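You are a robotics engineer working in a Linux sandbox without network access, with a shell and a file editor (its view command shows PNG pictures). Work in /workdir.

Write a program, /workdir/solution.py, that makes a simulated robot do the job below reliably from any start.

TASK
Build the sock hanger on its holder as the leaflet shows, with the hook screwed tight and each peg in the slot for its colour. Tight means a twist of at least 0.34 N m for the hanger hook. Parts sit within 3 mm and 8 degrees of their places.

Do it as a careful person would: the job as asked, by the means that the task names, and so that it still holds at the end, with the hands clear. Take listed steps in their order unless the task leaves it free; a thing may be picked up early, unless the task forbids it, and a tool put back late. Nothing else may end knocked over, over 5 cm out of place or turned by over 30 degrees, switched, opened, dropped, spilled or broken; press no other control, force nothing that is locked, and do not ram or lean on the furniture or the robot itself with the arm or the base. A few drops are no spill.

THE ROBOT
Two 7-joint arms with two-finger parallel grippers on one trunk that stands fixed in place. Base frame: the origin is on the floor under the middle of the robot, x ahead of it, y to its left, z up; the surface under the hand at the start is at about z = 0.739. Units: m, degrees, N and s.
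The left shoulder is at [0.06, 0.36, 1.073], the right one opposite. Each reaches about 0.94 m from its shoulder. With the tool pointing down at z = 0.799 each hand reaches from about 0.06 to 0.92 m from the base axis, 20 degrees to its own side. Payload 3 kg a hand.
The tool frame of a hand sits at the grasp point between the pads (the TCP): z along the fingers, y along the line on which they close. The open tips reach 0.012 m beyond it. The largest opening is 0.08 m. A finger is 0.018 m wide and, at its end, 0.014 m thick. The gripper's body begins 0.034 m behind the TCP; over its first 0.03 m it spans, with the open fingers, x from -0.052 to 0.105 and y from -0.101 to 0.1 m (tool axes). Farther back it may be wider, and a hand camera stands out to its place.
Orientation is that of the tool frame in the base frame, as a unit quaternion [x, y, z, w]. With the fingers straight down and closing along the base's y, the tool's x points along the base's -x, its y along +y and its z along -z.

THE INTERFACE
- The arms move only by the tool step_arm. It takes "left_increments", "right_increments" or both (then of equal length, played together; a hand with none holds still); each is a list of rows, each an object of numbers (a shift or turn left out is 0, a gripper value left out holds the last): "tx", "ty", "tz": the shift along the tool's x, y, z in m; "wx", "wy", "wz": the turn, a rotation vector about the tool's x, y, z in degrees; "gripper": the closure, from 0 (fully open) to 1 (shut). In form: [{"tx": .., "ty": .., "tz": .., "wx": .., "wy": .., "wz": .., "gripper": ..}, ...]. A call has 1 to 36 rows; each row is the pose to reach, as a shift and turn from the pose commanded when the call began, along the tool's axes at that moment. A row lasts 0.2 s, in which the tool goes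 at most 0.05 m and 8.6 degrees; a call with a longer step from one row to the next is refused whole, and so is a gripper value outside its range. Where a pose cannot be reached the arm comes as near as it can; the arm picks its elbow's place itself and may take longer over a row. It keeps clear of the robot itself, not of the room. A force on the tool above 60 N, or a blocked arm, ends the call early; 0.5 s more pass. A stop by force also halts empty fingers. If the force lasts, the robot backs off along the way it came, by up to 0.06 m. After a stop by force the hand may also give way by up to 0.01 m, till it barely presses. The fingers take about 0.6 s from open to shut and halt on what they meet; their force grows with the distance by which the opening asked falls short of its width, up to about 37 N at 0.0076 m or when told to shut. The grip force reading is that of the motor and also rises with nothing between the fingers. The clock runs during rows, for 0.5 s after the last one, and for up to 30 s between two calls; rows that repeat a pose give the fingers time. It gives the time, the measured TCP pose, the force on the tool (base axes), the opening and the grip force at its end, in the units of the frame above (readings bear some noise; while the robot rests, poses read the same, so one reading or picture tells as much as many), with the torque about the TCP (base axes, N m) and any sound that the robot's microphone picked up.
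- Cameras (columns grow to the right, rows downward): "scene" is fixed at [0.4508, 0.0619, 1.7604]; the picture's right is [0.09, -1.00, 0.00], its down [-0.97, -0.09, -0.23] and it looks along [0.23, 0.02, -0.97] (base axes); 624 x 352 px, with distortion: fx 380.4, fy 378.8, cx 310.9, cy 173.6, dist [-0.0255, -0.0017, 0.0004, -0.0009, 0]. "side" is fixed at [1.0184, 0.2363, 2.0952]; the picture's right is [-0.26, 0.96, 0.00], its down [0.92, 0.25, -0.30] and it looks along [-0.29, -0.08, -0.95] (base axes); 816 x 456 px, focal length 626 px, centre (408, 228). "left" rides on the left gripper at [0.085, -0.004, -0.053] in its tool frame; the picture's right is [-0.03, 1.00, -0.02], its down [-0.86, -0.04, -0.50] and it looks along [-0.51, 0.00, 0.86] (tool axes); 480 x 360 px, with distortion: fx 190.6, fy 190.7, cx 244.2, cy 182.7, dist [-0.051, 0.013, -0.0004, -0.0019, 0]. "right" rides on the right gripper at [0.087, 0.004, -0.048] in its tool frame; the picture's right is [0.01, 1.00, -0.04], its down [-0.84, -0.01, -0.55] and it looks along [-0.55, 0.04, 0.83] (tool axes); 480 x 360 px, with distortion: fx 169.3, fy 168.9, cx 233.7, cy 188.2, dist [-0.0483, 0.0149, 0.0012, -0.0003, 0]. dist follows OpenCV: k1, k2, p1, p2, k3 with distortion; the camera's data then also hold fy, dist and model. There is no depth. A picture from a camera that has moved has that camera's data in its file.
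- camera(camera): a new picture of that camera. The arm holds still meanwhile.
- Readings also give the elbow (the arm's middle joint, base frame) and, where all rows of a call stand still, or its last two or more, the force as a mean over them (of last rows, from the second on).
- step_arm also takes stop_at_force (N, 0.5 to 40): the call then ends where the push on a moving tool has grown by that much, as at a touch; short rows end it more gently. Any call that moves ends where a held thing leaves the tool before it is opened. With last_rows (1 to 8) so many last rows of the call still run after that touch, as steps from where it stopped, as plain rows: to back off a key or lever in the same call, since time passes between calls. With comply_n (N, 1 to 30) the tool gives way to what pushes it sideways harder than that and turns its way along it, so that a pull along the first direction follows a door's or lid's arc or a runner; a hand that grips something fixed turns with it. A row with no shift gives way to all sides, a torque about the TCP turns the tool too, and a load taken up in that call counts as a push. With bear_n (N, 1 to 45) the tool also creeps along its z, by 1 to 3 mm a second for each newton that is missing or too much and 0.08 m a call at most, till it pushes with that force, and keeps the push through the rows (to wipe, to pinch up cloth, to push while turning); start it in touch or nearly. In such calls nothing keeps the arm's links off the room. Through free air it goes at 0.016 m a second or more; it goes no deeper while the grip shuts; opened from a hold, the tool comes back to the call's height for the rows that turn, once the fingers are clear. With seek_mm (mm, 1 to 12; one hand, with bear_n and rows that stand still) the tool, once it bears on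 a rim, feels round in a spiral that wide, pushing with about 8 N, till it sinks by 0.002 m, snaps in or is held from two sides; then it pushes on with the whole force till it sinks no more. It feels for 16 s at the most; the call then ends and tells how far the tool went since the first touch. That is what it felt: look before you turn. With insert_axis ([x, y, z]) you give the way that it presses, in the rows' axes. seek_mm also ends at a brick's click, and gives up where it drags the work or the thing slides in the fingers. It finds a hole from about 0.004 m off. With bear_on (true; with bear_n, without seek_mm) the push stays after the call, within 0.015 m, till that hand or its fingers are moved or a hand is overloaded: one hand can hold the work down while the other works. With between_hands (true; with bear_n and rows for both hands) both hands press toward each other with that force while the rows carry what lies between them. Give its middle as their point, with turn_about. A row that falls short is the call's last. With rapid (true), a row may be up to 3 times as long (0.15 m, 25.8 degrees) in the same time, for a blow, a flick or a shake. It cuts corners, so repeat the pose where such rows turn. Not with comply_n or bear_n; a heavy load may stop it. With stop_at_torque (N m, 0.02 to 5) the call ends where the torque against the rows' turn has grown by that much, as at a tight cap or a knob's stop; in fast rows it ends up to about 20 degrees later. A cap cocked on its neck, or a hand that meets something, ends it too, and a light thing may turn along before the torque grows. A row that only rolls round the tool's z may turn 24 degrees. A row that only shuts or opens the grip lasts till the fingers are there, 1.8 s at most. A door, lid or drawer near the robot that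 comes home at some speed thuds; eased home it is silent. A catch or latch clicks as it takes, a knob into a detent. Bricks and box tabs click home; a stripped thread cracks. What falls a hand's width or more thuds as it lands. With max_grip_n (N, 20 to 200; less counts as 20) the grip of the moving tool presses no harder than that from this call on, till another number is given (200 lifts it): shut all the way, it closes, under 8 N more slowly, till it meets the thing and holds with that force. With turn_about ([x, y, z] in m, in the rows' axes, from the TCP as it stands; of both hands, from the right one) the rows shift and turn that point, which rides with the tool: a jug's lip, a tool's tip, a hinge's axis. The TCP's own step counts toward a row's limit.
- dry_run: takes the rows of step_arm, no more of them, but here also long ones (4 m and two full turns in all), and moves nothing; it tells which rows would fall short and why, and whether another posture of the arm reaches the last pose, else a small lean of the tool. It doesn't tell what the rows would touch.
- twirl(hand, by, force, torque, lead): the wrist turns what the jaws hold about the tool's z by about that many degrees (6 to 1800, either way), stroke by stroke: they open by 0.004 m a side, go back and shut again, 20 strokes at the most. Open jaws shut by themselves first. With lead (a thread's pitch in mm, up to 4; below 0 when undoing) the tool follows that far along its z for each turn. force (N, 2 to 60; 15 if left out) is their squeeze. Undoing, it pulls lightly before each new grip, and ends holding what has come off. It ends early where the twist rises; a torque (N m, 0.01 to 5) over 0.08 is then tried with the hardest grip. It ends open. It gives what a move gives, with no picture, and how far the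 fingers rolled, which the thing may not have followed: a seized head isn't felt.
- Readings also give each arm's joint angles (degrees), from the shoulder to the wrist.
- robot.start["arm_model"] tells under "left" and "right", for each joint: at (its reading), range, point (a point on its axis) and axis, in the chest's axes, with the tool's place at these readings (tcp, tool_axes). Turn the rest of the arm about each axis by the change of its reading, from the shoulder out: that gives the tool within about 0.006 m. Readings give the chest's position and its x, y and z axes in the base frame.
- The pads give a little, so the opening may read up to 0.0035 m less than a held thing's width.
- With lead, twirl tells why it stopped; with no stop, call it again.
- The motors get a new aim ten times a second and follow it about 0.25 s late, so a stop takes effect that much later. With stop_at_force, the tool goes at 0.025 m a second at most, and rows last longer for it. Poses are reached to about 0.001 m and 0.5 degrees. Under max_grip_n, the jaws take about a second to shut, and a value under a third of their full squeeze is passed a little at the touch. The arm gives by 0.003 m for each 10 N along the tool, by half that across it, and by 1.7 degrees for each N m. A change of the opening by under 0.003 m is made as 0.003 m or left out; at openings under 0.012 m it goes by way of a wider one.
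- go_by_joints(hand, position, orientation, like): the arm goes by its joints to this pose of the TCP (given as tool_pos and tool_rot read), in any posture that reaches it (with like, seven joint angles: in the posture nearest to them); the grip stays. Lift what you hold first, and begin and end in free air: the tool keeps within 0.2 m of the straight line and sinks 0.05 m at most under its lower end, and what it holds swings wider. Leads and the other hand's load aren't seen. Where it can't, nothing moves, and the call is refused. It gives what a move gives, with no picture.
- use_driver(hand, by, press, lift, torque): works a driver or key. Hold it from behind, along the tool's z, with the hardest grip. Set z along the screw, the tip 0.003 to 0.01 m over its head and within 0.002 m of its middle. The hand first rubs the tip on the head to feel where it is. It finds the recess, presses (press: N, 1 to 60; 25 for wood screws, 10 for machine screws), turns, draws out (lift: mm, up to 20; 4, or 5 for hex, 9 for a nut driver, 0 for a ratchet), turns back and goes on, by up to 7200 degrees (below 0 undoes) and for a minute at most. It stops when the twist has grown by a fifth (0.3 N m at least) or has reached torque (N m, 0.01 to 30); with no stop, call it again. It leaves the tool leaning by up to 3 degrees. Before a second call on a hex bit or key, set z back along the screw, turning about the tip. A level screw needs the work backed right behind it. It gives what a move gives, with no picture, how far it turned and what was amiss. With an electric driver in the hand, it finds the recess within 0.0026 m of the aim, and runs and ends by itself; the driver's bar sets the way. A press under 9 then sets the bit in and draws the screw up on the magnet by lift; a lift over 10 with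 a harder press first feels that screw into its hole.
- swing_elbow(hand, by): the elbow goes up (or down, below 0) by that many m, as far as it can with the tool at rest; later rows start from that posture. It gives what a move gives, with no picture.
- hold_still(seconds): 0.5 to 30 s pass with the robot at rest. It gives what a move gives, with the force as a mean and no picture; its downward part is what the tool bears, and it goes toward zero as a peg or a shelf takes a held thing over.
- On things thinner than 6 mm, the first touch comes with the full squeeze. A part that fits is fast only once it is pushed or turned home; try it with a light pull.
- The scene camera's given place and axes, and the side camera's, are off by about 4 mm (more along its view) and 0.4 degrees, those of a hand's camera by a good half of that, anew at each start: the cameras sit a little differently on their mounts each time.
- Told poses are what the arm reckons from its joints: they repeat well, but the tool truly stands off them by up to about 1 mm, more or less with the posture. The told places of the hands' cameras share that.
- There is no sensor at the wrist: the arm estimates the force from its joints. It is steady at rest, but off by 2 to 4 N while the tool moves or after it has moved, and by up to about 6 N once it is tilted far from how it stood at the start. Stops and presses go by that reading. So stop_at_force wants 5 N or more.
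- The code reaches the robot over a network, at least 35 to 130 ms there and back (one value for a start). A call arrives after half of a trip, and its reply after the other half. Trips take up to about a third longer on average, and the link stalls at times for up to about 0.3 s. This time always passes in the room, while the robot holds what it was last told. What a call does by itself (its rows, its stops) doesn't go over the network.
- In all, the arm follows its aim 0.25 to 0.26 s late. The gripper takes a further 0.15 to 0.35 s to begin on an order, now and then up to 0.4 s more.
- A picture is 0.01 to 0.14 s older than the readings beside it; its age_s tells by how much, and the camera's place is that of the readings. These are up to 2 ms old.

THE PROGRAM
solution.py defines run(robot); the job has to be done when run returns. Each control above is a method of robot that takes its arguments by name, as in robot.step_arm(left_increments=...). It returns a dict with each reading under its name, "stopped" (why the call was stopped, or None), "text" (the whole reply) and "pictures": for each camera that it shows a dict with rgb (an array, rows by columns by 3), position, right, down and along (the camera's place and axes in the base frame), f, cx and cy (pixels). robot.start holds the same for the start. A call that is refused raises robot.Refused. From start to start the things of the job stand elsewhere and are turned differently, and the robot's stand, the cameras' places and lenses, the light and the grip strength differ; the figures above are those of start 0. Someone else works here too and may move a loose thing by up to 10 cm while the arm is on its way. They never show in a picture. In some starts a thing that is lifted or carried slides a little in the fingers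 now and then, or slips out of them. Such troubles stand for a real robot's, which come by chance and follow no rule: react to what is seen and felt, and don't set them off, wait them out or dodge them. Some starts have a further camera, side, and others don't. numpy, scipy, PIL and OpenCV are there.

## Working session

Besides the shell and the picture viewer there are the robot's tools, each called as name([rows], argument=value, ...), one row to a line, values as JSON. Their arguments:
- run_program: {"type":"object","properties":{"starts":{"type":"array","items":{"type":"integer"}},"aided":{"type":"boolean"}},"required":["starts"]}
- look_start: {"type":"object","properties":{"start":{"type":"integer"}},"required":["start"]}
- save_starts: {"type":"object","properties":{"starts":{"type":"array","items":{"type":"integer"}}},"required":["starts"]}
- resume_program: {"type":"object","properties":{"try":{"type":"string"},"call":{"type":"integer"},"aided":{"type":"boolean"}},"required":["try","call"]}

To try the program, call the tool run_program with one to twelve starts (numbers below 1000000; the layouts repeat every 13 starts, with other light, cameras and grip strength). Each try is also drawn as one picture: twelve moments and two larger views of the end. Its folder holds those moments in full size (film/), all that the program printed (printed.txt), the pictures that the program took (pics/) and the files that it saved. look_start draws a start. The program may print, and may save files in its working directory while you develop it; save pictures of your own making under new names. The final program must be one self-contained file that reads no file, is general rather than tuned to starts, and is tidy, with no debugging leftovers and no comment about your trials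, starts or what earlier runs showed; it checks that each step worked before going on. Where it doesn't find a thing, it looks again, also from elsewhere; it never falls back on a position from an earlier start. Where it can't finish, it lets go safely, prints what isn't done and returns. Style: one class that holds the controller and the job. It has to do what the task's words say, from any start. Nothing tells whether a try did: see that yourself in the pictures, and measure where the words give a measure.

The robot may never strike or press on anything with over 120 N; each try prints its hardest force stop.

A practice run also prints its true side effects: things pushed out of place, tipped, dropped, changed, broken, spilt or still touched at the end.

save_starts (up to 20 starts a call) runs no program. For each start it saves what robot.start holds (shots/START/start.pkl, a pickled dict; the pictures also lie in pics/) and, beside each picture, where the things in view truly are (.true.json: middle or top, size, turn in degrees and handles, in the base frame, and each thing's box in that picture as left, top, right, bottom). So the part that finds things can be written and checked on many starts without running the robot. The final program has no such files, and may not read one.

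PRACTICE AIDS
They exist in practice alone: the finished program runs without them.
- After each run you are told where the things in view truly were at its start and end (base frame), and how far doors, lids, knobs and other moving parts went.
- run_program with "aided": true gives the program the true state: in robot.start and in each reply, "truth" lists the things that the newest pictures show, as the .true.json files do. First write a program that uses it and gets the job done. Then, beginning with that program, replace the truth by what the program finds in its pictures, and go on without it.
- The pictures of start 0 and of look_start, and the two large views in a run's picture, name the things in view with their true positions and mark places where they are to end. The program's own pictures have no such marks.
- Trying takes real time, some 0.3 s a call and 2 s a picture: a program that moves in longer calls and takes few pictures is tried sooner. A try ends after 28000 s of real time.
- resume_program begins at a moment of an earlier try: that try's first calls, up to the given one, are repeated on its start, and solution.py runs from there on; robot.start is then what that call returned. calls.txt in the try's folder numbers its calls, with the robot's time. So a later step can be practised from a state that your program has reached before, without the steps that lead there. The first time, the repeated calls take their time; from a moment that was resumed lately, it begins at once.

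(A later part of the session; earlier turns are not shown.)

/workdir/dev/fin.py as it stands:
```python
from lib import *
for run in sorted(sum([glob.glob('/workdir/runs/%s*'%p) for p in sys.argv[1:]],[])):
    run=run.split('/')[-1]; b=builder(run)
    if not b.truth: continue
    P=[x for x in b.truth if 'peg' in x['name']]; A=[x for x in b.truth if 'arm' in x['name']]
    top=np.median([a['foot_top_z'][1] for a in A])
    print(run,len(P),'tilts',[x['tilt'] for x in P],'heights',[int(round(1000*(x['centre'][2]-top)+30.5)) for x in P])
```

run_program(starts=[17,22,24,0,34,30,32,33,37,39], aided=true)

```text
start 17: the program ran to its end; ended at 1273 s after 712 calls; force stops 0; side effects: none; picture: runs/028_start17/film.png
truly, at the start (base frame, m): hanger hub middle [0.623, 0.379, 0.761], turned 153.0 degrees; hanger arm middle [0.55, 0.267, 0.746], turned 84.0 degrees; hanger arm middle [0.728, 0.228, 0.746], turned -125.0 degrees; hanger arm middle [0.766, 0.1, 0.746], turned -83.0 degrees; hanger arm middle [0.819, 0.314, 0.746], turned -85.0 degrees; hanger peg middle [0.662, -0.227, 0.782], turned 78.0 degrees; hanger peg middle [0.688, -0.323, 0.782], turned -105.0 degrees; hanger peg middle [0.811, -0.234, 0.782], turned 75.0 degrees; hanger peg middle [0.707, -0.237, 0.782], turned -99.0 degrees; hanger peg middle [0.822, -0.192, 0.782], turned 75.0 degrees; hanger peg middle [0.653, -0.27, 0.782], turned 78.0 degrees; hanger peg middle [0.834, -0.149, 0.782], turned 75.0 degrees; hanger peg middle [0.866, -0.204, 0.782], turned 75.0 degrees; hanger peg middle [0.697, -0.28, 0.782], turned 78.0 degrees; hanger peg middle [0.878, -0.161, 0.782], turned 75.0 degrees; hanger peg middle [0.643, -0.313, 0.782], turned 78.0 degrees
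truly, at the end (base frame, m): hanger hub middle [0.731, 0.031, 0.813], turned 50.0 degrees; hanger arm middle [0.668, 0.084, 0.814], turned 141.0 degrees; hanger arm middle [0.794, -0.022, 0.814], turned -40.0 degrees; hanger arm middle [0.677, -0.031, 0.814], turned -130.0 degrees; hanger arm middle [0.784, 0.094, 0.814], turned 49.0 degrees; hanger peg middle [0.776, -0.007, 0.795], turned 140.0 degrees; hanger peg middle [0.692, -0.014, 0.795], turned 48.0 degrees; hanger peg middle [0.686, 0.069, 0.795], turned -39.0 degrees; hanger peg middle [0.769, 0.076, 0.795], turned -128.0 degrees; hanger peg middle [0.801, -0.028, 0.795], turned -40.0 degrees; hanger peg middle [0.66, 0.09, 0.795], turned -39.0 degrees; hanger peg middle [0.671, -0.039, 0.795], turned 49.0 degrees; hanger peg middle [0.79, 0.101, 0.795], turned 49.0 degrees; hanger peg middle [0.635, 0.11, 0.795], turned -39.0 degrees; hanger peg middle [0.826, -0.049, 0.795], turned 139.0 degrees; hanger peg middle [0.65, -0.063, 0.795], turned 49.0 degrees

start 22: the program ran to its end; ended at 1425 s after 823 calls; force stops 0; side effects: none; picture: runs/028_start22/film.png
truly, at the start (base frame, m): hanger hub middle [0.9, 0.151, 0.756], turned 5.0 degrees; hanger arm middle [0.772, 0.18, 0.742], turned -43.0 degrees; hanger arm middle [0.605, -0.141, 0.742], turned 42.0 degrees; hanger arm middle [0.859, -0.046, 0.742], turned -89.0 degrees; hanger arm middle [0.752, -0.178, 0.742], turned 65.0 degrees; hanger peg middle [0.563, -0.265, 0.777], turned 94.0 degrees; hanger peg middle [0.613, -0.348, 0.777], turned -85.0 degrees; hanger peg middle [0.803, -0.385, 0.777], turned 80.0 degrees; hanger peg middle [0.608, -0.262, 0.777], turned 93.0 degrees; hanger peg middle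 [0.81, -0.343, 0.777], turned -102.0 degrees; hanger peg middle [0.566, -0.308, 0.777], turned 94.0 degrees; hanger peg middle [0.862, -0.309, 0.777], turned 80.0 degrees; hanger peg middle [0.854, -0.351, 0.777], turned 80.0 degrees; hanger peg middle [0.61, -0.305, 0.777], turned 94.0 degrees; hanger peg middle [0.847, -0.393, 0.777], turned 80.0 degrees; hanger peg middle [0.569, -0.351, 0.777], turned 94.0 degrees
truly, at the end (base frame, m): hanger hub middle [0.702, -0.099, 0.806], turned 40.0 degrees; hanger arm middle [0.64, -0.15, 0.808], turned -141.0 degrees; hanger arm middle [0.753, -0.16, 0.808], turned -50.0 degrees; hanger arm middle [0.652, -0.036, 0.808], turned 129.0 degrees; hanger arm middle [0.764, -0.048, 0.808], turned 39.0 degrees; hanger peg middle [0.747, -0.063, 0.789], turned 38.0 degrees; hanger peg middle [0.658, -0.135, 0.789], turned -140.0 degrees; hanger peg middle [0.739, -0.143, 0.791], turned -51.0 degrees; hanger peg middle [0.666, -0.054, 0.789], turned 127.0 degrees; hanger peg middle [0.759, -0.168, 0.789], turned -53.0 degrees; hanger peg middle [0.633, -0.156, 0.79], turned 38.0 degrees; hanger peg middle [0.771, -0.043, 0.789], turned 39.0 degrees; hanger peg middle [0.646, -0.029, 0.789], turned 129.0 degrees; hanger peg middle [0.609, -0.176, 0.789], turned 39.0 degrees; hanger peg middle [0.796, -0.023, 0.789], turned 39.0 degrees; hanger peg middle [0.78, -0.192, 0.789], turned 130.0 degrees

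start 24: the program ran to its end; ended at 1260 s after 711 calls; force stops 0; side effects: none; picture: runs/028_start24/film.png
truly, at the start (base frame, m): hanger hub middle [0.889, 0.288, 0.766], turned 89.0 degrees; hanger arm middle [0.684, -0.07, 0.751], turned 43.0 degrees; hanger arm middle [0.688, 0.132, 0.751], turned -95.0 degrees; hanger arm middle [0.871, -0.064, 0.751], turned 18.0 degrees; hanger arm middle [0.588, 0.045, 0.751], turned -90.0 degrees; hanger peg middle [0.593, -0.258, 0.787], turned 74.0 degrees; hanger peg middle [0.625, -0.312, 0.787], turned 74.0 degrees; hanger peg middle [0.815, -0.384, 0.787], turned 59.0 degrees; hanger peg middle [0.637, -0.27, 0.787], turned 74.0 degrees; hanger peg middle [0.754, -0.398, 0.787], turned 59.0 degrees; hanger peg middle [0.581, -0.299, 0.787], turned 74.0 degrees; hanger peg middle [0.798, -0.323, 0.787], turned 59.0 degrees; hanger peg middle [0.776, -0.36, 0.787], turned 59.0 degrees; hanger peg middle [0.613, -0.354, 0.787], turned 74.0 degrees; hanger peg middle [0.793, -0.421, 0.787], turned 59.0 degrees; hanger peg middle [0.569, -0.341, 0.787], turned 74.0 degrees
truly, at the end (base frame, m): hanger hub middle [0.729, -0.073, 0.817], turned 42.0 degrees; hanger arm middle [0.675, -0.013, 0.818], turned 132.0 degrees; hanger arm middle [0.669, -0.128, 0.818], turned -137.0 degrees; hanger arm middle [0.789, -0.018, 0.818], turned 42.0 degrees; hanger arm middle [0.784, -0.133, 0.818], turned -47.0 degrees; hanger peg middle [0.69, -0.03, 0.799], turned 131.0 degrees; hanger peg middle [0.685, -0.113, 0.799], turned 43.0 degrees; hanger peg middle [0.769, -0.117, 0.799], turned -48.0 degrees; hanger peg middle [0.772, -0.034, 0.799], turned 42.0 degrees; hanger peg middle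 [0.791, -0.14, 0.799], turned 133.0 degrees; hanger peg middle [0.795, -0.012, 0.799], turned -138.0 degrees; hanger peg middle [0.662, -0.135, 0.799], turned 42.0 degrees; hanger peg middle [0.669, -0.006, 0.799], turned -45.0 degrees; hanger peg middle [0.813, -0.164, 0.799], turned 133.0 degrees; hanger peg middle [0.638, -0.156, 0.799], turned 43.0 degrees; hanger peg middle [0.819, 0.01, 0.799], turned -137.0 degrees

start 0: the program ran to its end; ended at 1121 s after 673 calls; force stops 0; side effects: none; picture: runs/028_start0/film.png
truly, at the start (base frame, m): hanger hub middle [0.749, 0.234, 0.765], turned -135.0 degrees; hanger arm middle [0.534, 0.34, 0.75], turned -63.0 degrees; hanger arm middle [0.687, 0.351, 0.75], turned -71.0 degrees; hanger arm middle [0.811, 0.422, 0.75], turned -56.0 degrees; hanger arm middle [0.625, 0.178, 0.75], turned 76.0 degrees; hanger peg middle [0.604, -0.134, 0.786], turned 95.0 degrees; hanger peg middle [0.652, -0.173, 0.786], turned 95.0 degrees; hanger peg middle [0.814, -0.14, 0.786], turned 97.0 degrees; hanger peg middle [0.645, -0.087, 0.786], turned -86.0 degrees; hanger peg middle [0.853, -0.091, 0.786], turned 97.0 degrees; hanger peg middle [0.6, -0.091, 0.786], turned 95.0 degrees; hanger peg middle [0.803, -0.054, 0.786], turned 97.0 degrees; hanger peg middle [0.859, -0.134, 0.786], turned 97.0 degrees; hanger peg middle [0.649, -0.13, 0.786], turned 95.0 degrees; hanger peg middle [0.848, -0.049, 0.786], turned -79.0 degrees; hanger peg middle [0.608, -0.177, 0.786], turned 92.0 degrees
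truly, at the end (base frame, m): hanger hub middle [0.704, 0.1, 0.815], turned 140.0 degrees; hanger arm middle [0.766, 0.049, 0.817], turned -39.0 degrees; hanger arm middle [0.642, 0.151, 0.817], turned 141.0 degrees; hanger arm middle [0.652, 0.039, 0.817], turned -130.0 degrees; hanger arm middle [0.755, 0.162, 0.817], turned 51.0 degrees; hanger peg middle [0.667, 0.056, 0.798], turned 50.0 degrees; hanger peg middle [0.741, 0.145, 0.798], turned 51.0 degrees; hanger peg middle [0.659, 0.137, 0.798], turned 140.0 degrees; hanger peg middle [0.749, 0.063, 0.798], turned -39.0 degrees; hanger peg middle [0.773, 0.043, 0.798], turned 141.0 degrees; hanger peg middle [0.761, 0.17, 0.798], turned 51.0 degrees; hanger peg middle [0.635, 0.157, 0.798], turned 141.0 degrees; hanger peg middle [0.646, 0.032, 0.798], turned 50.0 degrees; hanger peg middle [0.61, 0.177, 0.798], turned 140.0 degrees; hanger peg middle [0.798, 0.023, 0.798], turned -37.0 degrees; hanger peg middle [0.782, 0.194, 0.798], turned 47.0 degrees

start 34: the program ran to its end; ended at 1497 s after 877 calls; force stops 0; side effects: none; picture: runs/028_start34/film.png
truly, at the start (base frame, m): hanger hub middle [0.654, 0.255, 0.775], turned -6.0 degrees; hanger arm middle [0.545, 0.13, 0.76], turned 96.0 degrees; hanger arm middle [0.575, 0.397, 0.76], turned -35.0 degrees; hanger arm middle [0.844, 0.493, 0.76], turned -129.0 degrees; hanger arm middle [0.819, 0.221, 0.76], turned -140.0 degrees; hanger peg middle [0.651, -0.129, 0.796], turned 105.0 degrees; hanger peg middle [0.695, -0.118, 0.796], turned 105.0 degrees; hanger peg middle [0.789, -0.058, 0.796], turned 89.0 degrees; hanger peg middle [0.673, -0.034, 0.796], turned 105.0 degrees; hanger peg middle [0.788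, -0.102, 0.796], turned 89.0 degrees; hanger peg middle [0.684, -0.076, 0.796], turned 105.0 degrees; hanger peg middle [0.834, -0.016, 0.796], turned 89.0 degrees; hanger peg middle [0.833, -0.102, 0.796], turned 89.0 degrees; hanger peg middle [0.64, -0.087, 0.796], turned -73.0 degrees; hanger peg middle [0.789, -0.015, 0.796], turned 89.0 degrees; hanger peg middle [0.629, -0.046, 0.796], turned 105.0 degrees
truly, at the end (base frame, m): hanger hub middle [0.702, 0.162, 0.826], turned -130.0 degrees; hanger arm middle [0.752, 0.225, 0.827], turned 52.0 degrees; hanger arm middle [0.764, 0.111, 0.827], turned -39.0 degrees; hanger arm middle [0.64, 0.214, 0.827], turned 141.0 degrees; hanger arm middle [0.65, 0.1, 0.827], turned -129.0 degrees; hanger peg middle [0.738, 0.207, 0.808], turned -128.0 degrees; hanger peg middle [0.747, 0.125, 0.808], turned 141.0 degrees; hanger peg middle [0.665, 0.117, 0.808], turned -129.0 degrees; hanger peg middle [0.657, 0.199, 0.808], turned 141.0 degrees; hanger peg middle [0.645, 0.092, 0.808], turned 51.0 degrees; hanger peg middle [0.772, 0.105, 0.808], turned -38.0 degrees; hanger peg middle [0.758, 0.232, 0.808], turned 52.0 degrees; hanger peg middle [0.632, 0.219, 0.808], turned 141.0 degrees; hanger peg middle [0.778, 0.257, 0.809], turned -129.0 degrees; hanger peg middle [0.797, 0.085, 0.809], turned 142.0 degrees; hanger peg middle [0.608, 0.24, 0.808], turned 140.0 degrees

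start 30: the program ran to its end; ended at 1145 s after 659 calls; force stops 0; side effects: none; picture: runs/028_start30/film.png
truly, at the start (base frame, m): hanger hub middle [0.623, 0.379, 0.761], turned 153.0 degrees; hanger arm middle [0.55, 0.267, 0.746], turned 84.0 degrees; hanger arm middle [0.728, 0.228, 0.746], turned -125.0 degrees; hanger arm middle [0.766, 0.1, 0.746], turned -83.0 degrees; hanger arm middle [0.819, 0.314, 0.746], turned -85.0 degrees; hanger peg middle [0.662, -0.227, 0.782], turned 78.0 degrees; hanger peg middle [0.688, -0.323, 0.782], turned -105.0 degrees; hanger peg middle [0.811, -0.234, 0.782], turned 75.0 degrees; hanger peg middle [0.707, -0.237, 0.782], turned -99.0 degrees; hanger peg middle [0.822, -0.192, 0.782], turned 75.0 degrees; hanger peg middle [0.653, -0.27, 0.782], turned 78.0 degrees; hanger peg middle [0.834, -0.149, 0.782], turned 75.0 degrees; hanger peg middle [0.866, -0.204, 0.782], turned 75.0 degrees; hanger peg middle [0.697, -0.28, 0.782], turned 78.0 degrees; hanger peg middle [0.878, -0.161, 0.782], turned 75.0 degrees; hanger peg middle [0.643, -0.313, 0.782], turned 78.0 degrees
truly, at the end (base frame, m): hanger hub middle [0.731, 0.031, 0.813], turned 140.0 degrees; hanger arm middle [0.668, 0.083, 0.814], turned 141.0 degrees; hanger arm middle [0.678, -0.033, 0.814], turned -130.0 degrees; hanger arm middle [0.794, -0.022, 0.814], turned -40.0 degrees; hanger arm middle [0.784, 0.093, 0.814], turned 50.0 degrees; hanger peg middle [0.769, 0.076, 0.795], turned 47.0 degrees; hanger peg middle [0.776, -0.008, 0.795], turned -42.0 degrees; hanger peg middle [0.685, 0.068, 0.795], turned 140.0 degrees; hanger peg middle [0.693, -0.015, 0.795], turned -128.0 degrees; hanger peg middle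 [0.66, 0.089, 0.795], turned -40.0 degrees; hanger peg middle [0.79, 0.101, 0.795], turned -130.0 degrees; hanger peg middle [0.672, -0.04, 0.795], turned 50.0 degrees; hanger peg middle [0.801, -0.028, 0.795], turned 140.0 degrees; hanger peg middle [0.635, 0.11, 0.795], turned -39.0 degrees; hanger peg middle [0.826, -0.049, 0.795], turned 138.0 degrees; hanger peg middle [0.651, -0.065, 0.795], turned 50.0 degrees

start 32: the program ran to its end; ended at 1224 s after 670 calls; force stops 0; side effects: none; picture: runs/028_start32/film.png
truly, at the start (base frame, m): hanger hub middle [0.789, 0.07, 0.761], turned -96.0 degrees; hanger arm middle [0.563, 0.302, 0.746], turned 97.0 degrees; hanger arm middle [0.849, 0.296, 0.746], turned 70.0 degrees; hanger arm middle [0.678, 0.07, 0.746], turned -134.0 degrees; hanger arm middle [0.726, 0.225, 0.746], turned -76.0 degrees; hanger peg middle [0.587, -0.16, 0.783], turned 91.0 degrees; hanger peg middle [0.635, -0.204, 0.783], turned 91.0 degrees; hanger peg middle [0.811, -0.263, 0.783], turned 131.0 degrees; hanger peg middle [0.588, -0.205, 0.783], turned 91.0 degrees; hanger peg middle [0.782, -0.229, 0.783], turned 131.0 degrees; hanger peg middle [0.587, -0.115, 0.783], turned 91.0 degrees; hanger peg middle [0.752, -0.195, 0.783], turned 131.0 degrees; hanger peg middle [0.847, -0.233, 0.783], turned 131.0 degrees; hanger peg middle [0.634, -0.159, 0.783], turned 91.0 degrees; hanger peg middle [0.788, -0.165, 0.783], turned 131.0 degrees; hanger peg middle [0.634, -0.114, 0.783], turned 91.0 degrees
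truly, at the end (base frame, m): hanger hub middle [0.719, 0.065, 0.814], turned -44.0 degrees; hanger arm middle [0.658, 0.123, 0.815], turned 136.0 degrees; hanger arm middle [0.777, 0.125, 0.815], turned 46.0 degrees; hanger arm middle [0.66, 0.004, 0.815], turned -133.0 degrees; hanger arm middle [0.78, 0.007, 0.815], turned -43.0 degrees; hanger peg middle [0.763, 0.023, 0.796], turned 137.0 degrees; hanger peg middle [0.675, 0.107, 0.796], turned 136.0 degrees; hanger peg middle [0.676, 0.021, 0.796], turned -134.0 degrees; hanger peg middle [0.761, 0.108, 0.796], turned -134.0 degrees; hanger peg middle [0.653, -0.003, 0.796], turned 47.0 degrees; hanger peg middle [0.784, 0.132, 0.796], turned 46.0 degrees; hanger peg middle [0.651, 0.129, 0.796], turned -44.0 degrees; hanger peg middle [0.787, 0.0, 0.796], turned 139.0 degrees; hanger peg middle [0.807, 0.156, 0.796], turned 45.0 degrees; hanger peg middle [0.631, -0.028, 0.796], turned 47.0 degrees; hanger peg middle [0.627, 0.152, 0.796], turned 136.0 degrees

start 33: the program ran to its end; ended at 1227 s after 684 calls; force stops 0; side effects: none; picture: runs/028_start33/film.png
truly, at the start (base frame, m): hanger hub middle [0.537, 0.441, 0.758], turned -81.0 degrees; hanger arm middle [0.792, 0.353, 0.744], turned -4.0 degrees; hanger arm middle [0.716, 0.425, 0.744], turned 21.0 degrees; hanger arm middle [0.641, 0.146, 0.744], turned 40.0 degrees; hanger arm middle [0.871, 0.477, 0.744], turned -28.0 degrees; hanger peg middle [0.616, -0.078, 0.779], turned 108.0 degrees; hanger peg middle [0.643, -0.16, 0.779], turned 108.0 degrees; hanger peg middle [0.773, -0.113, 0.779], turned 92.0 degrees; hanger peg middle [0.672, -0.105, 0.779], turned 108.0 degrees; hanger peg middle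 [0.776, -0.156, 0.779], turned 94.0 degrees; hanger peg middle [0.629, -0.119, 0.779], turned 108.0 degrees; hanger peg middle [0.818, -0.11, 0.779], turned -87.0 degrees; hanger peg middle [0.77, -0.07, 0.779], turned 95.0 degrees; hanger peg middle [0.686, -0.146, 0.779], turned 108.0 degrees; hanger peg middle [0.815, -0.067, 0.779], turned -88.0 degrees; hanger peg middle [0.659, -0.064, 0.779], turned 108.0 degrees
truly, at the end (base frame, m): hanger hub middle [0.742, 0.116, 0.809], turned -128.0 degrees; hanger arm middle [0.792, 0.179, 0.81], turned 51.0 degrees; hanger arm middle [0.692, 0.053, 0.81], turned -128.0 degrees; hanger arm middle [0.679, 0.167, 0.81], turned 141.0 degrees; hanger arm middle [0.804, 0.066, 0.81], turned -38.0 degrees; hanger peg middle [0.706, 0.071, 0.792], turned 49.0 degrees; hanger peg middle [0.787, 0.08, 0.792], turned 140.0 degrees; hanger peg middle [0.697, 0.153, 0.792], turned 140.0 degrees; hanger peg middle [0.778, 0.162, 0.792], turned -129.0 degrees; hanger peg middle [0.687, 0.046, 0.792], turned 53.0 degrees; hanger peg middle [0.798, 0.187, 0.792], turned 52.0 degrees; hanger peg middle [0.672, 0.173, 0.792], turned -40.0 degrees; hanger peg middle [0.812, 0.061, 0.792], turned 142.0 degrees; hanger peg middle [0.837, 0.041, 0.792], turned 142.0 degrees; hanger peg middle [0.647, 0.193, 0.792], turned -41.0 degrees; hanger peg middle [0.818, 0.211, 0.792], turned 51.0 degrees

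start 37: the program ran to its end; ended at 1232 s after 693 calls; force stops 0; side effects: none; picture: runs/028_start37/film.png
truly, at the start (base frame, m): hanger hub middle [0.889, 0.288, 0.766], turned 89.0 degrees; hanger arm middle [0.683, -0.069, 0.751], turned 44.0 degrees; hanger arm middle [0.688, 0.132, 0.751], turned -95.0 degrees; hanger arm middle [0.871, -0.064, 0.751], turned 18.0 degrees; hanger arm middle [0.588, 0.045, 0.751], turned -90.0 degrees; hanger peg middle [0.593, -0.258, 0.787], turned 74.0 degrees; hanger peg middle [0.625, -0.312, 0.787], turned 74.0 degrees; hanger peg middle [0.815, -0.384, 0.787], turned 59.0 degrees; hanger peg middle [0.637, -0.27, 0.787], turned 74.0 degrees; hanger peg middle [0.754, -0.398, 0.787], turned 59.0 degrees; hanger peg middle [0.581, -0.299, 0.787], turned 74.0 degrees; hanger peg middle [0.798, -0.323, 0.787], turned 59.0 degrees; hanger peg middle [0.776, -0.36, 0.787], turned 59.0 degrees; hanger peg middle [0.613, -0.354, 0.787], turned 74.0 degrees; hanger peg middle [0.793, -0.421, 0.787], turned 59.0 degrees; hanger peg middle [0.569, -0.341, 0.787], turned 74.0 degrees
truly, at the end (base frame, m): hanger hub middle [0.729, -0.073, 0.817], turned 43.0 degrees; hanger arm middle [0.675, -0.013, 0.818], turned 132.0 degrees; hanger arm middle [0.669, -0.127, 0.818], turned -138.0 degrees; hanger arm middle [0.79, -0.018, 0.818], turned 42.0 degrees; hanger arm middle [0.784, -0.133, 0.818], turned -48.0 degrees; hanger peg middle [0.686, -0.112, 0.799], turned 42.0 degrees; hanger peg middle [0.69, -0.03, 0.799], turned 132.0 degrees; hanger peg middle [0.769, -0.116, 0.799], turned -47.0 degrees; hanger peg middle [0.773, -0.033, 0.799], turned 43.0 degrees; hanger peg middle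 [0.79, -0.14, 0.799], turned 132.0 degrees; hanger peg middle [0.668, -0.006, 0.799], turned -48.0 degrees; hanger peg middle [0.799, -0.011, 0.8], turned -139.0 degrees; hanger peg middle [0.662, -0.133, 0.799], turned 42.0 degrees; hanger peg middle [0.812, -0.164, 0.799], turned 131.0 degrees; hanger peg middle [0.638, -0.155, 0.8], turned 42.0 degrees; hanger peg middle [0.647, 0.018, 0.799], turned -48.0 degrees

start 39: the program ran to its end; ended at 1185 s after 654 calls; force stops 0; side effects: none; picture: runs/028_start39/film.png
truly, at the start (base frame, m): hanger hub middle [0.749, 0.234, 0.765], turned -135.0 degrees; hanger arm middle [0.534, 0.34, 0.75], turned -63.0 degrees; hanger arm middle [0.686, 0.351, 0.75], turned -71.0 degrees; hanger arm middle [0.811, 0.422, 0.75], turned -56.0 degrees; hanger arm middle [0.625, 0.178, 0.75], turned 76.0 degrees; hanger peg middle [0.604, -0.134, 0.786], turned 95.0 degrees; hanger peg middle [0.652, -0.173, 0.786], turned 95.0 degrees; hanger peg middle [0.814, -0.14, 0.786], turned 97.0 degrees; hanger peg middle [0.645, -0.087, 0.786], turned -86.0 degrees; hanger peg middle [0.853, -0.091, 0.786], turned 97.0 degrees; hanger peg middle [0.6, -0.091, 0.786], turned 95.0 degrees; hanger peg middle [0.803, -0.054, 0.786], turned 97.0 degrees; hanger peg middle [0.859, -0.134, 0.786], turned 97.0 degrees; hanger peg middle [0.649, -0.13, 0.786], turned 95.0 degrees; hanger peg middle [0.848, -0.048, 0.786], turned -79.0 degrees; hanger peg middle [0.608, -0.177, 0.786], turned 92.0 degrees
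truly, at the end (base frame, m): hanger hub middle [0.704, 0.1, 0.815], turned 141.0 degrees; hanger arm middle [0.766, 0.049, 0.817], turned -40.0 degrees; hanger arm middle [0.642, 0.152, 0.817], turned 140.0 degrees; hanger arm middle [0.653, 0.038, 0.817], turned -129.0 degrees; hanger arm middle [0.757, 0.162, 0.817], turned 49.0 degrees; hanger peg middle [0.742, 0.145, 0.798], turned -134.0 degrees; hanger peg middle [0.668, 0.055, 0.798], turned -126.0 degrees; hanger peg middle [0.66, 0.138, 0.798], turned 140.0 degrees; hanger peg middle [0.748, 0.063, 0.798], turned -40.0 degrees; hanger peg middle [0.647, 0.031, 0.798], turned 51.0 degrees; hanger peg middle [0.763, 0.169, 0.798], turned 49.0 degrees; hanger peg middle [0.635, 0.158, 0.798], turned 140.0 degrees; hanger peg middle [0.773, 0.043, 0.798], turned 142.0 degrees; hanger peg middle [0.611, 0.178, 0.798], turned 140.0 degrees; hanger peg middle [0.798, 0.022, 0.798], turned -38.0 degrees; hanger peg middle [0.784, 0.193, 0.798], turned 47.0 degrees
```

```bash
cd /workdir && dev/st runs/028_*; cd dev; OMP_NUM_THREADS=1 python3 tl.py 2 028;  OMP_NUM_THREADS=1 python3 fin.py 028; cd ..; ls runs/028_start22 | grep -v "^v[0-9]"; head -3 runs/028_start22/calls.txt; for s in 22 17; do n=$(grep -n "^ *tighten" runs/028_start$s/log.txt | tail -1 | cut -d: -f1); dev/ln 028_start$s $((n-1)) $((n+12)) 110; done
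```

```text
8_start0 huL2 arL6 arL1 arL1 arL0 hoL13t94> hoL0 peL4 peR4 peL4 peL2 peR10 push peR6 peR5 peL0 peR8 push peR3 peL0 peL0 swin swin
_start17 arL12> huL0 arL2 !pic:211 arL2 arL1 arL0 arL0 !con:396 !con:413 S@32 arL0 hoL14t94> hoL0 peR8 peR5 peR4 push peR3 peR11 push peR5 peR3 peR1 peR14> peR8 push peL7 peR1 peR0 swin swin swin
_start22 arR35> S@14 arR44> S@20 huL7 arL8 feel arR4 arL1 arR1 hoL16t94> !con:576 !con:591 S@45 hoL19t108> hoR2 !con:699 !con:717 S@55 hoL40> S@62 hoR2 peR3 peR3 peR2 peR2 peR5 peR4 peR1 peR0 peR3 peR1 peR0 peR0 swin swin swin swin
_start24 arL8> huL4 arR14 arR2 arL2 arL0 feel hoL15t94> hoR0 !con:494 !con:512 S@36 hoR0 peR4 peR3 SLIP !del:843 S@54 peR3 peR2 peR2 peR3 peR1 peR1 peR0 feel peR6 peR1 peR1 peR0 swin swin swin swin swin
_start30 arL12> huL0 arL2 arL1 arL0 arL0 hoL14t95> hoL0 peL6 peR6 peR4 peR2 peR9 push peR6 peR3 peR2 peR13> peR8 push peL6 peR0 peR0 swin swin swin swin
_start32 arL11> huL3 arL3 arL2 arL0 arL0 hoL14t94> hoL0 peR3 peL3 peL3 peR2 peR4 peR1 peR1 peL1 peR4 peL1 peL0 peR0 swin swin swin
_start33 hoL56t94> S@14 huL0 arL2 arL0 arL0 arL0 hoL16t107> hoL17t108> hoL0 !con:550 !con:567 S@43 hoL0 peR6 peL4 peL3 peL2 peL7 peR6 peR1 peL0 peR5 peL5 peR2 peL0 swin swin swin
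_start34 huL3 arL3 arL3 arL2 arL0 hoL19t93> hoL0 !con:436 !con:453 S@34 hoL0 !sit:798 S@51 hoL6 peR4 peL3 peL3 peL2 peL9 push peR8 push peL2 peR0 peR5 peL4 peL0 peL0 swin swin swin swin swin swin swin swin swin
_start37 arL8> huL4 arR10 arR2 arL1 arL0 hoL14t94> hoR0 !con:478 !con:496 S@35 hoR0 peR3 peR3 peR2 peR2 peR4 peR1 peR1 peR0 peR5 peR1 peR0 peR0 swin swin swin swin
_start39 huL2 arL6 arL1 arL1 arL0 hoL13t94> hoL13t97> hoL0 peR4 peL4 peL3 feel peL3 peR9 peR8 peR5 peL0 peR8 push peR3 peL0 peL0 swin swin swin swin swin swin
110 [94 15  0  0  0  1]
028_start17 884 r y3 gy 135.0 gt 170.0 F 33.3 dev [ 0.6 -1.2 -2. ] true [-0.3  0.  -0.2] P [4, 0]
028_start37 1061 r b1 gy 165.0 gt 170.0 F 29.7 dev [ 0.9 -0.1 -1.6] true [-1.7  1.1 -1. ]  [5]
028_start0 11 tilts [0, 1, 0, 0, 0, 0, 0, 0, 0, 0, 1] heights [1, 1, 1, 1, 1, 1, 1, 1, 1, 1, 1]
028_start17 11 tilts [0, 0, 0, 0, 0, 0, 0, 0, 0, 0, 0] heights [1, 1, 1, 1, 1, 1, 1, 1, 1, 1, 1]
028_start22 11 tilts [0, 0, 1, 0, 0, 0, 0, 0, 0, 0, 1] heights [1, 1, 3, 1, 1, 2, 1, 1, 1, 1, 1]
028_start24 11 tilts [0, 0, 0, 0, 0, 0, 0, 0, 0, 0, 0] heights [1, 1, 1, 1, 1, 1, 1, 1, 1, 1, 1]
028_start30 11 tilts [0, 0, 0, 0, 0, 0, 0, 0, 0, 0, 0] heights [1, 1, 1, 1, 1, 1, 1, 1, 1, 1, 1]
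028_start32 11 tilts [0, 1, 0, 0, 0, 0, 0, 0, 0, 0, 0] heights [0, 0, 0, 0, 0, 0, 0, 0, 0, 0, 0]
028_start33 11 tilts [0, 0, 1, 0, 0, 0, 0, 0, 1, 1, 1] heights [1, 1, 1, 1, 1, 1, 1, 1, 1, 1, 1]
028_start34 11 tilts [0, 0, 0, 0, 0, 0, 0, 0, 1, 0, 0] heights [1, 1, 1, 1, 1, 1, 1, 1, 2, 2, 1]
028_start37 11 tilts [0, 0, 0, 0, 0, 0, 5, 0, 0, 0, 0] heights [1, 1, 1, 1, 1, 1, 2, 1, 1, 2, 1]
028_start39 11 tilts [0, 0, 0, 0, 1, 0, 0, 0, 0, 1, 0] heights [1, 1, 1, 1, 1, 1, 1, 1, 1, 1, 1]
calls.txt
film
film.png
log.txt
pics
printed.txt
solution.py
1 3.4 s step_arm
2 5.2 s step_arm
3 5.2 s camera
 #426 r 20r {'stop_at_torque': 0.3} [701.3 -97.9 889.3] F [-0.2, 0.0, 1.8] Tz 0.11 w6.6/50 t850 STOP stopped i
 tighten right 0.12
 #427 r 1r [701.3 -98. 889.3] F [0.4, -0.9, -1.0] Tz 0.17 w6.6/50 t851 
 #428 r 1r [701.4 -98. 889.3] F [-1.1, -0.6, -0.7] Tz 0.24 w6.6/50 t852 
 #429 r 1r [701.5 -98.1 889.3] F [-1.0, -0.1, -1.2] Tz 0.22 w6.6/50 t852 
 #430 r 1r [701.5 -98.1 889.3] F [-1.0, 0.6, -1.2] Tz 0.43 w6.6/50 t853 
 #431 r 1r [701.5 -98.1 889.3] F [-0.7, 0.4, -1.0] Tz 0.62 w6.6/50 t854 
 #432 r 1r [701.5 -98.1 889.3] F [-0.7, 0.5, -0.9] Tz 0.57 w6.6/50 t855 
 #433 r 1r [701.5 -98.1 889.3] F [-0.7, 0.5, -1.0] Tz 0.57 w6.6/50 t855 
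 #434 r 1r [701.5 -98.1 889.3] F [-0.6, -0.4, -0.7] Tz 0.68 w6.6/50 t856 
 #435 r 1r [701.5 -98.1 889.3] F [-0.5, -0.3, -0.7] Tz 0.63 w6.6/50 t857 
 #436 r 1r [701.5 -98.1 889.3] F [-0.6, -0.4, -0.7] Tz 0.66 w6.6/50 t858 
 =tighten True 
 =screw True 
 #267 l 20r {'stop_at_torque': 0.3} [730.5 30.4 897.9] F [-1.2, -1.6, -0.2] Tz 0.3 w7.0/38 t551 STOP stopped i
 tighten left -0.035
 #268 l 1r [730.4 30.3 897.8] F [-0.4, -1.0, -0.6] Tz 0.51 w7.0/38 t551 
 #269 l 1r [730.4 30.3 897.8] F [-0.7, -0.8, -0.8] Tz 0.48 w7.0/38 t552 
 #270 l 1r [730.3 30.3 897.8] F [-0.4, -0.8, -0.8] Tz 0.44 w7.0/38 t553 
 =tighten True 
 =screw True 
 #271 l 1r g26 [730.4 30.3 897.8] F [-0.3, 0.0, -1.1] Tz 0.06 w26.0/0 t554 
 #272 l 4r [730.8 30.9 942.5] F [0.1, -0.4, -1.1] Tz -0.17 w26.0/0 t555 
 PIC 50 left
 height_in_place hook/teal(730.3 30.3 825.4|y-138.8 t0.0) hook view50
 refit hub 0.83 n35 /3 d [-1.7 -0.2 -0. ] [ 0. 0. -0.6] (730.0 30.6 786.5|y49.0 t0.0) TRUE d[ 1. 0.4 -0.1] y49
```

```bash
cd /workdir; dev/ln 028_start34 735 880 150 | grep -v "PIC\|travel\|look_at" | grep -v "^ *#[0-9]* [lr] [0-9]*r g80" | head -75; echo; dev/ln 028_start37 1061 1090 130
```

```text
 #346 l 1r [703. 161.1 908. ] F [-3.1, -0.2, 1.3] Tz -0.08 w7.3/38 t599 
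 #347 l 1r [702.9 160.9 907.9] F [-2.4, -2.7, 0.0] Tz -0.11 w7.3/38 t600 
 #348 l 1r [702.6 160.9 907.9] F [-1.2, -0.4, -0.6] Tz -0.08 w7.3/38 t601 
 #349 l 1r [702.8 160.6 907.8] F [1.0, -2.0, 0.9] Tz -0.04 w7.3/38 t601 
 #350 l 1r [702.5 160.9 907.9] F [-0.1, -2.1, 1.0] Tz -0.12 w7.3/38 t602 
 #351 l 1r [702.7 160.7 907.8] F [-0.8, -1.9, -0.6] Tz -0.09 w7.3/38 t603 
 #352 l 1r [702.6 160.8 907.9] F [-3.2, -1.2, -0.5] Tz -0.11 w7.3/38 t604 
 #353 l 1r [702. 160.8 908.1] F [-1.2, -1.6, -0.3] Tz -0.12 w7.3/38 t605 
 #354 l 1r [702.6 160.7 907.9] F [-3.1, -1.7, 0.6] Tz -0.18 w7.3/38 t606 
 #355 l 1r [702.4 160.9 907.9] F [-1.6, -4.3, 0.1] Tz -0.07 w7.3/38 t606 
 #356 l 1r [702.7 160.8 907.9] F [-2.7, -4.8, 0.3] Tz 0.03 w7.3/38 t607 
 #357 l 1r [702.3 161. 908. ] F [-1.2, -4.6, 0.9] Tz -0.06 w7.3/37 t608 
 #358 l 1r [702.5 161. 908. ] F [-2.3, -3.5, 0.6] Tz 0.08 w7.3/38 t609 
 #359 l 1r [702.4 161. 908. ] F [-2.9, -1.9, -0.1] Tz 0.17 w7.3/38 t610 
 #360 l 1r [702.2 160.9 908. ] F [-0.3, -2.4, 0.3] Tz 0.19 w7.3/37 t610 
 #361 l 1r [702.5 160.8 908. ] F [-0.6, -2.0, -0.2] Tz 0.1 w7.3/38 t611 
 =tighten False 
 #362 l 1r g60 [702.5 161. 907.8] F [-0.7, 0.4, 1.0] Tz -0.17 w60.5/0 t614 
 #363 l 1r [702.8 162.9 909.3] F [-0.2, 0.9, 1.1] Tz -0.09 w60.5/0 t614 
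 #364 l 1r g0 [702.3 161.1 909.3] F [-4.2, -0.4, 0.7] Tz 0.09 w6.6/38 t616 
 #365 l 17r {'stop_at_torque': 0.3} [700.7 160.6 909. ] F [-8.5, -5.1, 3.7] Tz 3.13 w23.1/38 t620 
 tighten left -0.09
 #366 l 1r [700.8 160.6 909.1] F [-7.8, -5.0, 3.2] Tz 2.85 w23.1/38 t621 
 #367 l 1r [700.8 160.6 909.1] F [-7.4, -4.8, 3.2] Tz 2.44 w23.4/38 t622 
 #368 l 1r [700.9 160.6 909.2] F [-7.2, -5.2, 3.4] Tz 2.16 w23.4/37 t623 
 =tighten True 
 =screw True 
 #369 l 1r g31 [702.1 162.7 907.7] F [-4.0, 1.4, -0.7] Tz -0.1 w31.5/0 t624 
 #370 l 4r [702.1 162.8 952.6] F [-2.4, -0.4, -1.9] Tz -0.19 w31.1/0 t626 
 height_in_place hook/teal(701.5 160.4 837.8|y-159.4 t0.5) hook view48
 refit hub 0.81 n38 /3 d [-1.1 -0.5 -0. ] [ 0. -0. -0.1] (701.0 161.3 799.7|y50.8 t0.0) TRUE d[0. 0.7 0.1] y-130.0 t0
 refit hook 0.47 n99 /1 d [0. 0. 0.] [-0. -0. 0.] (701.5 160.4 837.8|y-159.4 t0.5) 
 height_in_place hook/teal(701.5 160.4 837.8|y-159.4 t0.5) hook view49
 refit hub 0.81 n42 /3 d [ 0.7 0.5 -0. ] [-0. -0. 0.6] (701.6 161.8 799.7|y51.4 t0.0) TRUE d[-0.6 0.2 0.1] y-130.0 t0
 refit hook 0.50 n109 /1 d [0. 0. 0.] [-0. -0. 0.] (701.5 160.4 837.8|y-159.4 t0.5) 
 height_in_place hook/teal(701.5 160.4 837.8|y-159.4 t0.5) hook view50
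 refit hub 0.78 n36 /3 d [-0.6 0.1 0. ] [-0. -0. -0.4] (701.1 161.9 799.7|y51.0 t0.0) TRUE d[-0.1 0.1 0.1] y-130.0 t0
 refit hook 0.51 n111 /1 d [0. 0. 0.] [-0. -0. 0.] (701.5 160.4 837.8|y-159.4 t0.5) 
 height_in_place hook/teal(701.5 160.4 837.8|y-159.4 t0.5) hook view51
 refit hub 0.87 n33 /3 d [ 0.5 -0.7 0. ] [ 0. 0. -0.6] (701.5 161.2 799.7|y50.4 t0.0) TRUE d[-0.5 0.8 0.1] y-130.0 t0
 refit hook 0.54 n117 /1 d [0. 0. 0.] [-0. -0. 0.] (701.5 160.4 837.8|y-159.4 t0.5) 
 =sits False 
 search hook/teal(701.5 160.4 837.8|y-159.4 t0.5)
 take_note hook/teal(700.9 161.3 839.3|y-114.8 t0.0) view56
 =search True cpu6.0
 inspect
 refit holder 0.77 n136 /3 d [-0.1 0.1 -0. ] [ 0. -0. -0.] (701.1 162.0 749.3|y51.3 t0.0) 
 refit hub 0.88 n37 /3 d [-0.3 0.5 -0. ] [ 0. -0. -0.2] (701.2 161.8 799.7|y50.3 t0.0) TRUE d[-0.2 0.2 0.1] y-130.0 t0
 refit arm 0.86 n145 /8 d [-1.6 -0.2 -0. ] [ 0. -0. 0.6] (750.4 225.1 816.7|y52.8 t0.0) TRUE d[ 0.6 0.9 -0.8] y53.0 t0
 refit arm 0.81 n131 /8 d [-0.1 1.2 -0. ] [-0. -0. -1.] (638.8 214.2 816.7|y140.1 t0.0) TRUE d[ 0.2 -0.2 -0.8] y140.0 t0
 refit arm 0.83 n133 /8 d [-1.2 0.1 -0. ] [ 0. -0. 0.7] (650.3 98.6 816.7|y-128.3 t0.0) TRUE d[ 0.7 0.4 -0.8] y-128.0 t0
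 refit arm 0.93 n158 /8 d [0.7 2.8 0. ] [-0. -0. 3.] (765.2 113.7 816.7|y-36.2 t0.0) TRUE d[ 0.8 -0.7 -0.8] y-36.0 t0
=advance None cpu8.9
advance [hook]
 =next_move move[6.3 left hook/teal(700.9 161.3 839.3|y-114.8 t0.0) grip(0.0 0.0 71.4|y180.0 t180.0) end(701.2 161.8 839.0|y20.3 t0.0) final=hook] 
 refit hook 0.63 n133 /1 d [0.7 0.8 0. ] [-0. -0. -0.8] (701.6 162.1 839.3|y-115.6 t0.0) 
 #394 l 1r g26 [701.1 160.9 971.3] F [-0.8, 0.4, 0.0] Tz -0.07 w25.9/0 t674 
 #395 l 2r [701.5 162.1 950.3] F [-2.8, -0.9, 0.0] Tz -0.18 w25.9/0 t675 
 #396 l 8r {'saf': 9} [702.2 162.1 910.4] F [-1.9, -1.1, 0.0] Tz -0.2 w25.9/0 t677 
 #397 l 1r g0 [702.1 162.3 910.4] F [-2.2, -0.6, 0.6] Tz -0.15 w6.6/38 t678 
 screw move[6.3 left hook/teal(701.6 162.1 839.3|y-115.6 t0.0) grip(0.0 0.0 71.4|y180.0 t180.0) end(701.2 161.8 839.0|y20.3 t0.0) final=hook]
 #398 l 7r {'stop_at_torque': 0.3} [701.8 163.2 910.1] F [0.2, 1.9, 0.2] Tz 0.04 w6.6/38 t680 STOP stopped in row 3 (left hand): the torque grew by th
 tighten left -0.15
 #399 l 1r [701.9 163.1 910.2] F [-1.5, 2.7, 0.9] Tz 0.28 w6.6/38 t680 
 #400 l 1r [701.9 163.1 910.2] F [-1.5, 2.7, 1.0] Tz 0.28 w6.6/38 t681 
 #401 l 1r [701.9 163.1 910.2] F [-1.5, 2.7, 1.0] Tz 0.26 w6.6/38 t682 
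 #402 l 1r [701.8 163.2 910.2] F [-0.6, 0.2, 0.8] Tz 0.47 w7.0/37 t683 
 #403 l 1r [701.9 163.2 910.1] F [-0.7, 0.0, 0.8] Tz 0.47 w7.0/38 t684 
 #404 l 1r [701.9 163.2 910.1] F [-0.7, 0.1, 0.8] Tz 0.45 w7.0/38 t685 
 =tighten True 
 =screw True 
 #405 l 1r g26 [701.8 162.7 910.4] F [0.1, 2.0, 0.8] Tz -0.2 w25.9/0 t686 
 #406 l 4r [701.6 162.9 955.1] F [-0.9, 1.4, -1.5] Tz -0.2 w25.9/0 t687 

 insert_peg move[3.9 right peg/blue(794.7 -10.9 908.9|y-136.4 t0.1) grip(0.0 0.0 14.6|y165.0 t170.0) end(795.1 -10.9 830.0|y-136.7
 #446 r 11r {'saf': 7} [794.5 -10.5 871.7] F [-0.1, 0.3, 0.9] Tz 0.01 w17.7/36 t833 
 bear_down right (795.1 -10.9 844.6|y28.3 t170.0) 48
 #447 r 2r {'saf': 25} [794.2 -10.3 868.1] F [0.5, 1.2, 2.9] Tz -0.07 w17.7/36 t834 
 #448 r 2r {'saf': 25} [794.7 -10.7 868. ] F [-1.5, -0.4, 11.4] Tz 0.0 w17.7/36 t835 
 #449 r 2r {'saf': 25} [794.7 -10.7 868. ] F [-1.2, 0.3, 18.1] Tz -0.03 w17.7/36 t836 
 #450 r 2r {'saf': 25} [794.6 -11.1 867.1] F [0.4, 0.3, 22.6] Tz -0.07 w17.7/36 t837 
 #451 r 2r {'saf': 25} [794.4 -11.1 862.8] F [-0.4, 0.0, 23.7] Tz -0.03 w17.7/36 t838 
 #452 r 2r {'saf': 25} [793.9 -11.7 858.4] F [-1.6, 1.4, 23.6] Tz -0.05 w17.7/36 t839 
 #453 r 2r {'saf': 25} [794.3 -11.2 853. ] F [-0.2, 0.0, 23.7] Tz -0.01 w17.7/36 t840 
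 #454 r 2r {'saf': 25} [794. -11.7 849.5] F [0.4, 2.2, 25.9] Tz 0.09 w17.7/36 t841 
 #455 r 2r {'saf': 25} [794.3 -11.3 844.6] F [1.1, 3.5, 27.9] Tz 0.07 w17.7/36 t842 
 #456 r 1r {'saf': 25} [794.4 -11.4 843. ] F [0.3, 2.8, 29.7] Tz 0.08 w17.7/36 t843 
 #457 r 1r [794.3 -11.3 843. ] F [2.8, 4.3, 3.0] Tz 0.03 w17.7/36 t844 
 =insert_peg True 
 =insert True 
 =deliver True 
 #458 r 1r g27 [794.4 -11.5 843.1] F [-0.5, 1.2, 0.8] Tz -0.02 w27.6/0 t845 
 #459 r 4r [793.5 -11.7 887.7] F [-1.5, 0.9, -1.1] Tz -0.11 w27.6/0 t847 
 PIC 67 right
 height_in_place peg/blue(794.5 -11.2 828.4|y-136.3 t0.9) blue peg of arm 1 view67
 refit arm 0.87 n140 /8 d [ 1.7 -1.4 0. ] [ 0. 0. -1.3] (790.0 -18.8 807.7|y42.0 t0.0) TRUE d[ 0. -0.2 -0.8] y42.0 t0
 refit peg 0.85 n47 /8 d [ 2.4 -1.2 3. ] [ -1.3 -0.4 178.3] (797.0 -12.4 831.4|y42.0 t0.0) TRUE d[ 2. 0.4 -1. ] y-139.0 t5
 =height_in_place 0.001387 
 =sits True 
=advance None cpu11.1
advance [4]
```

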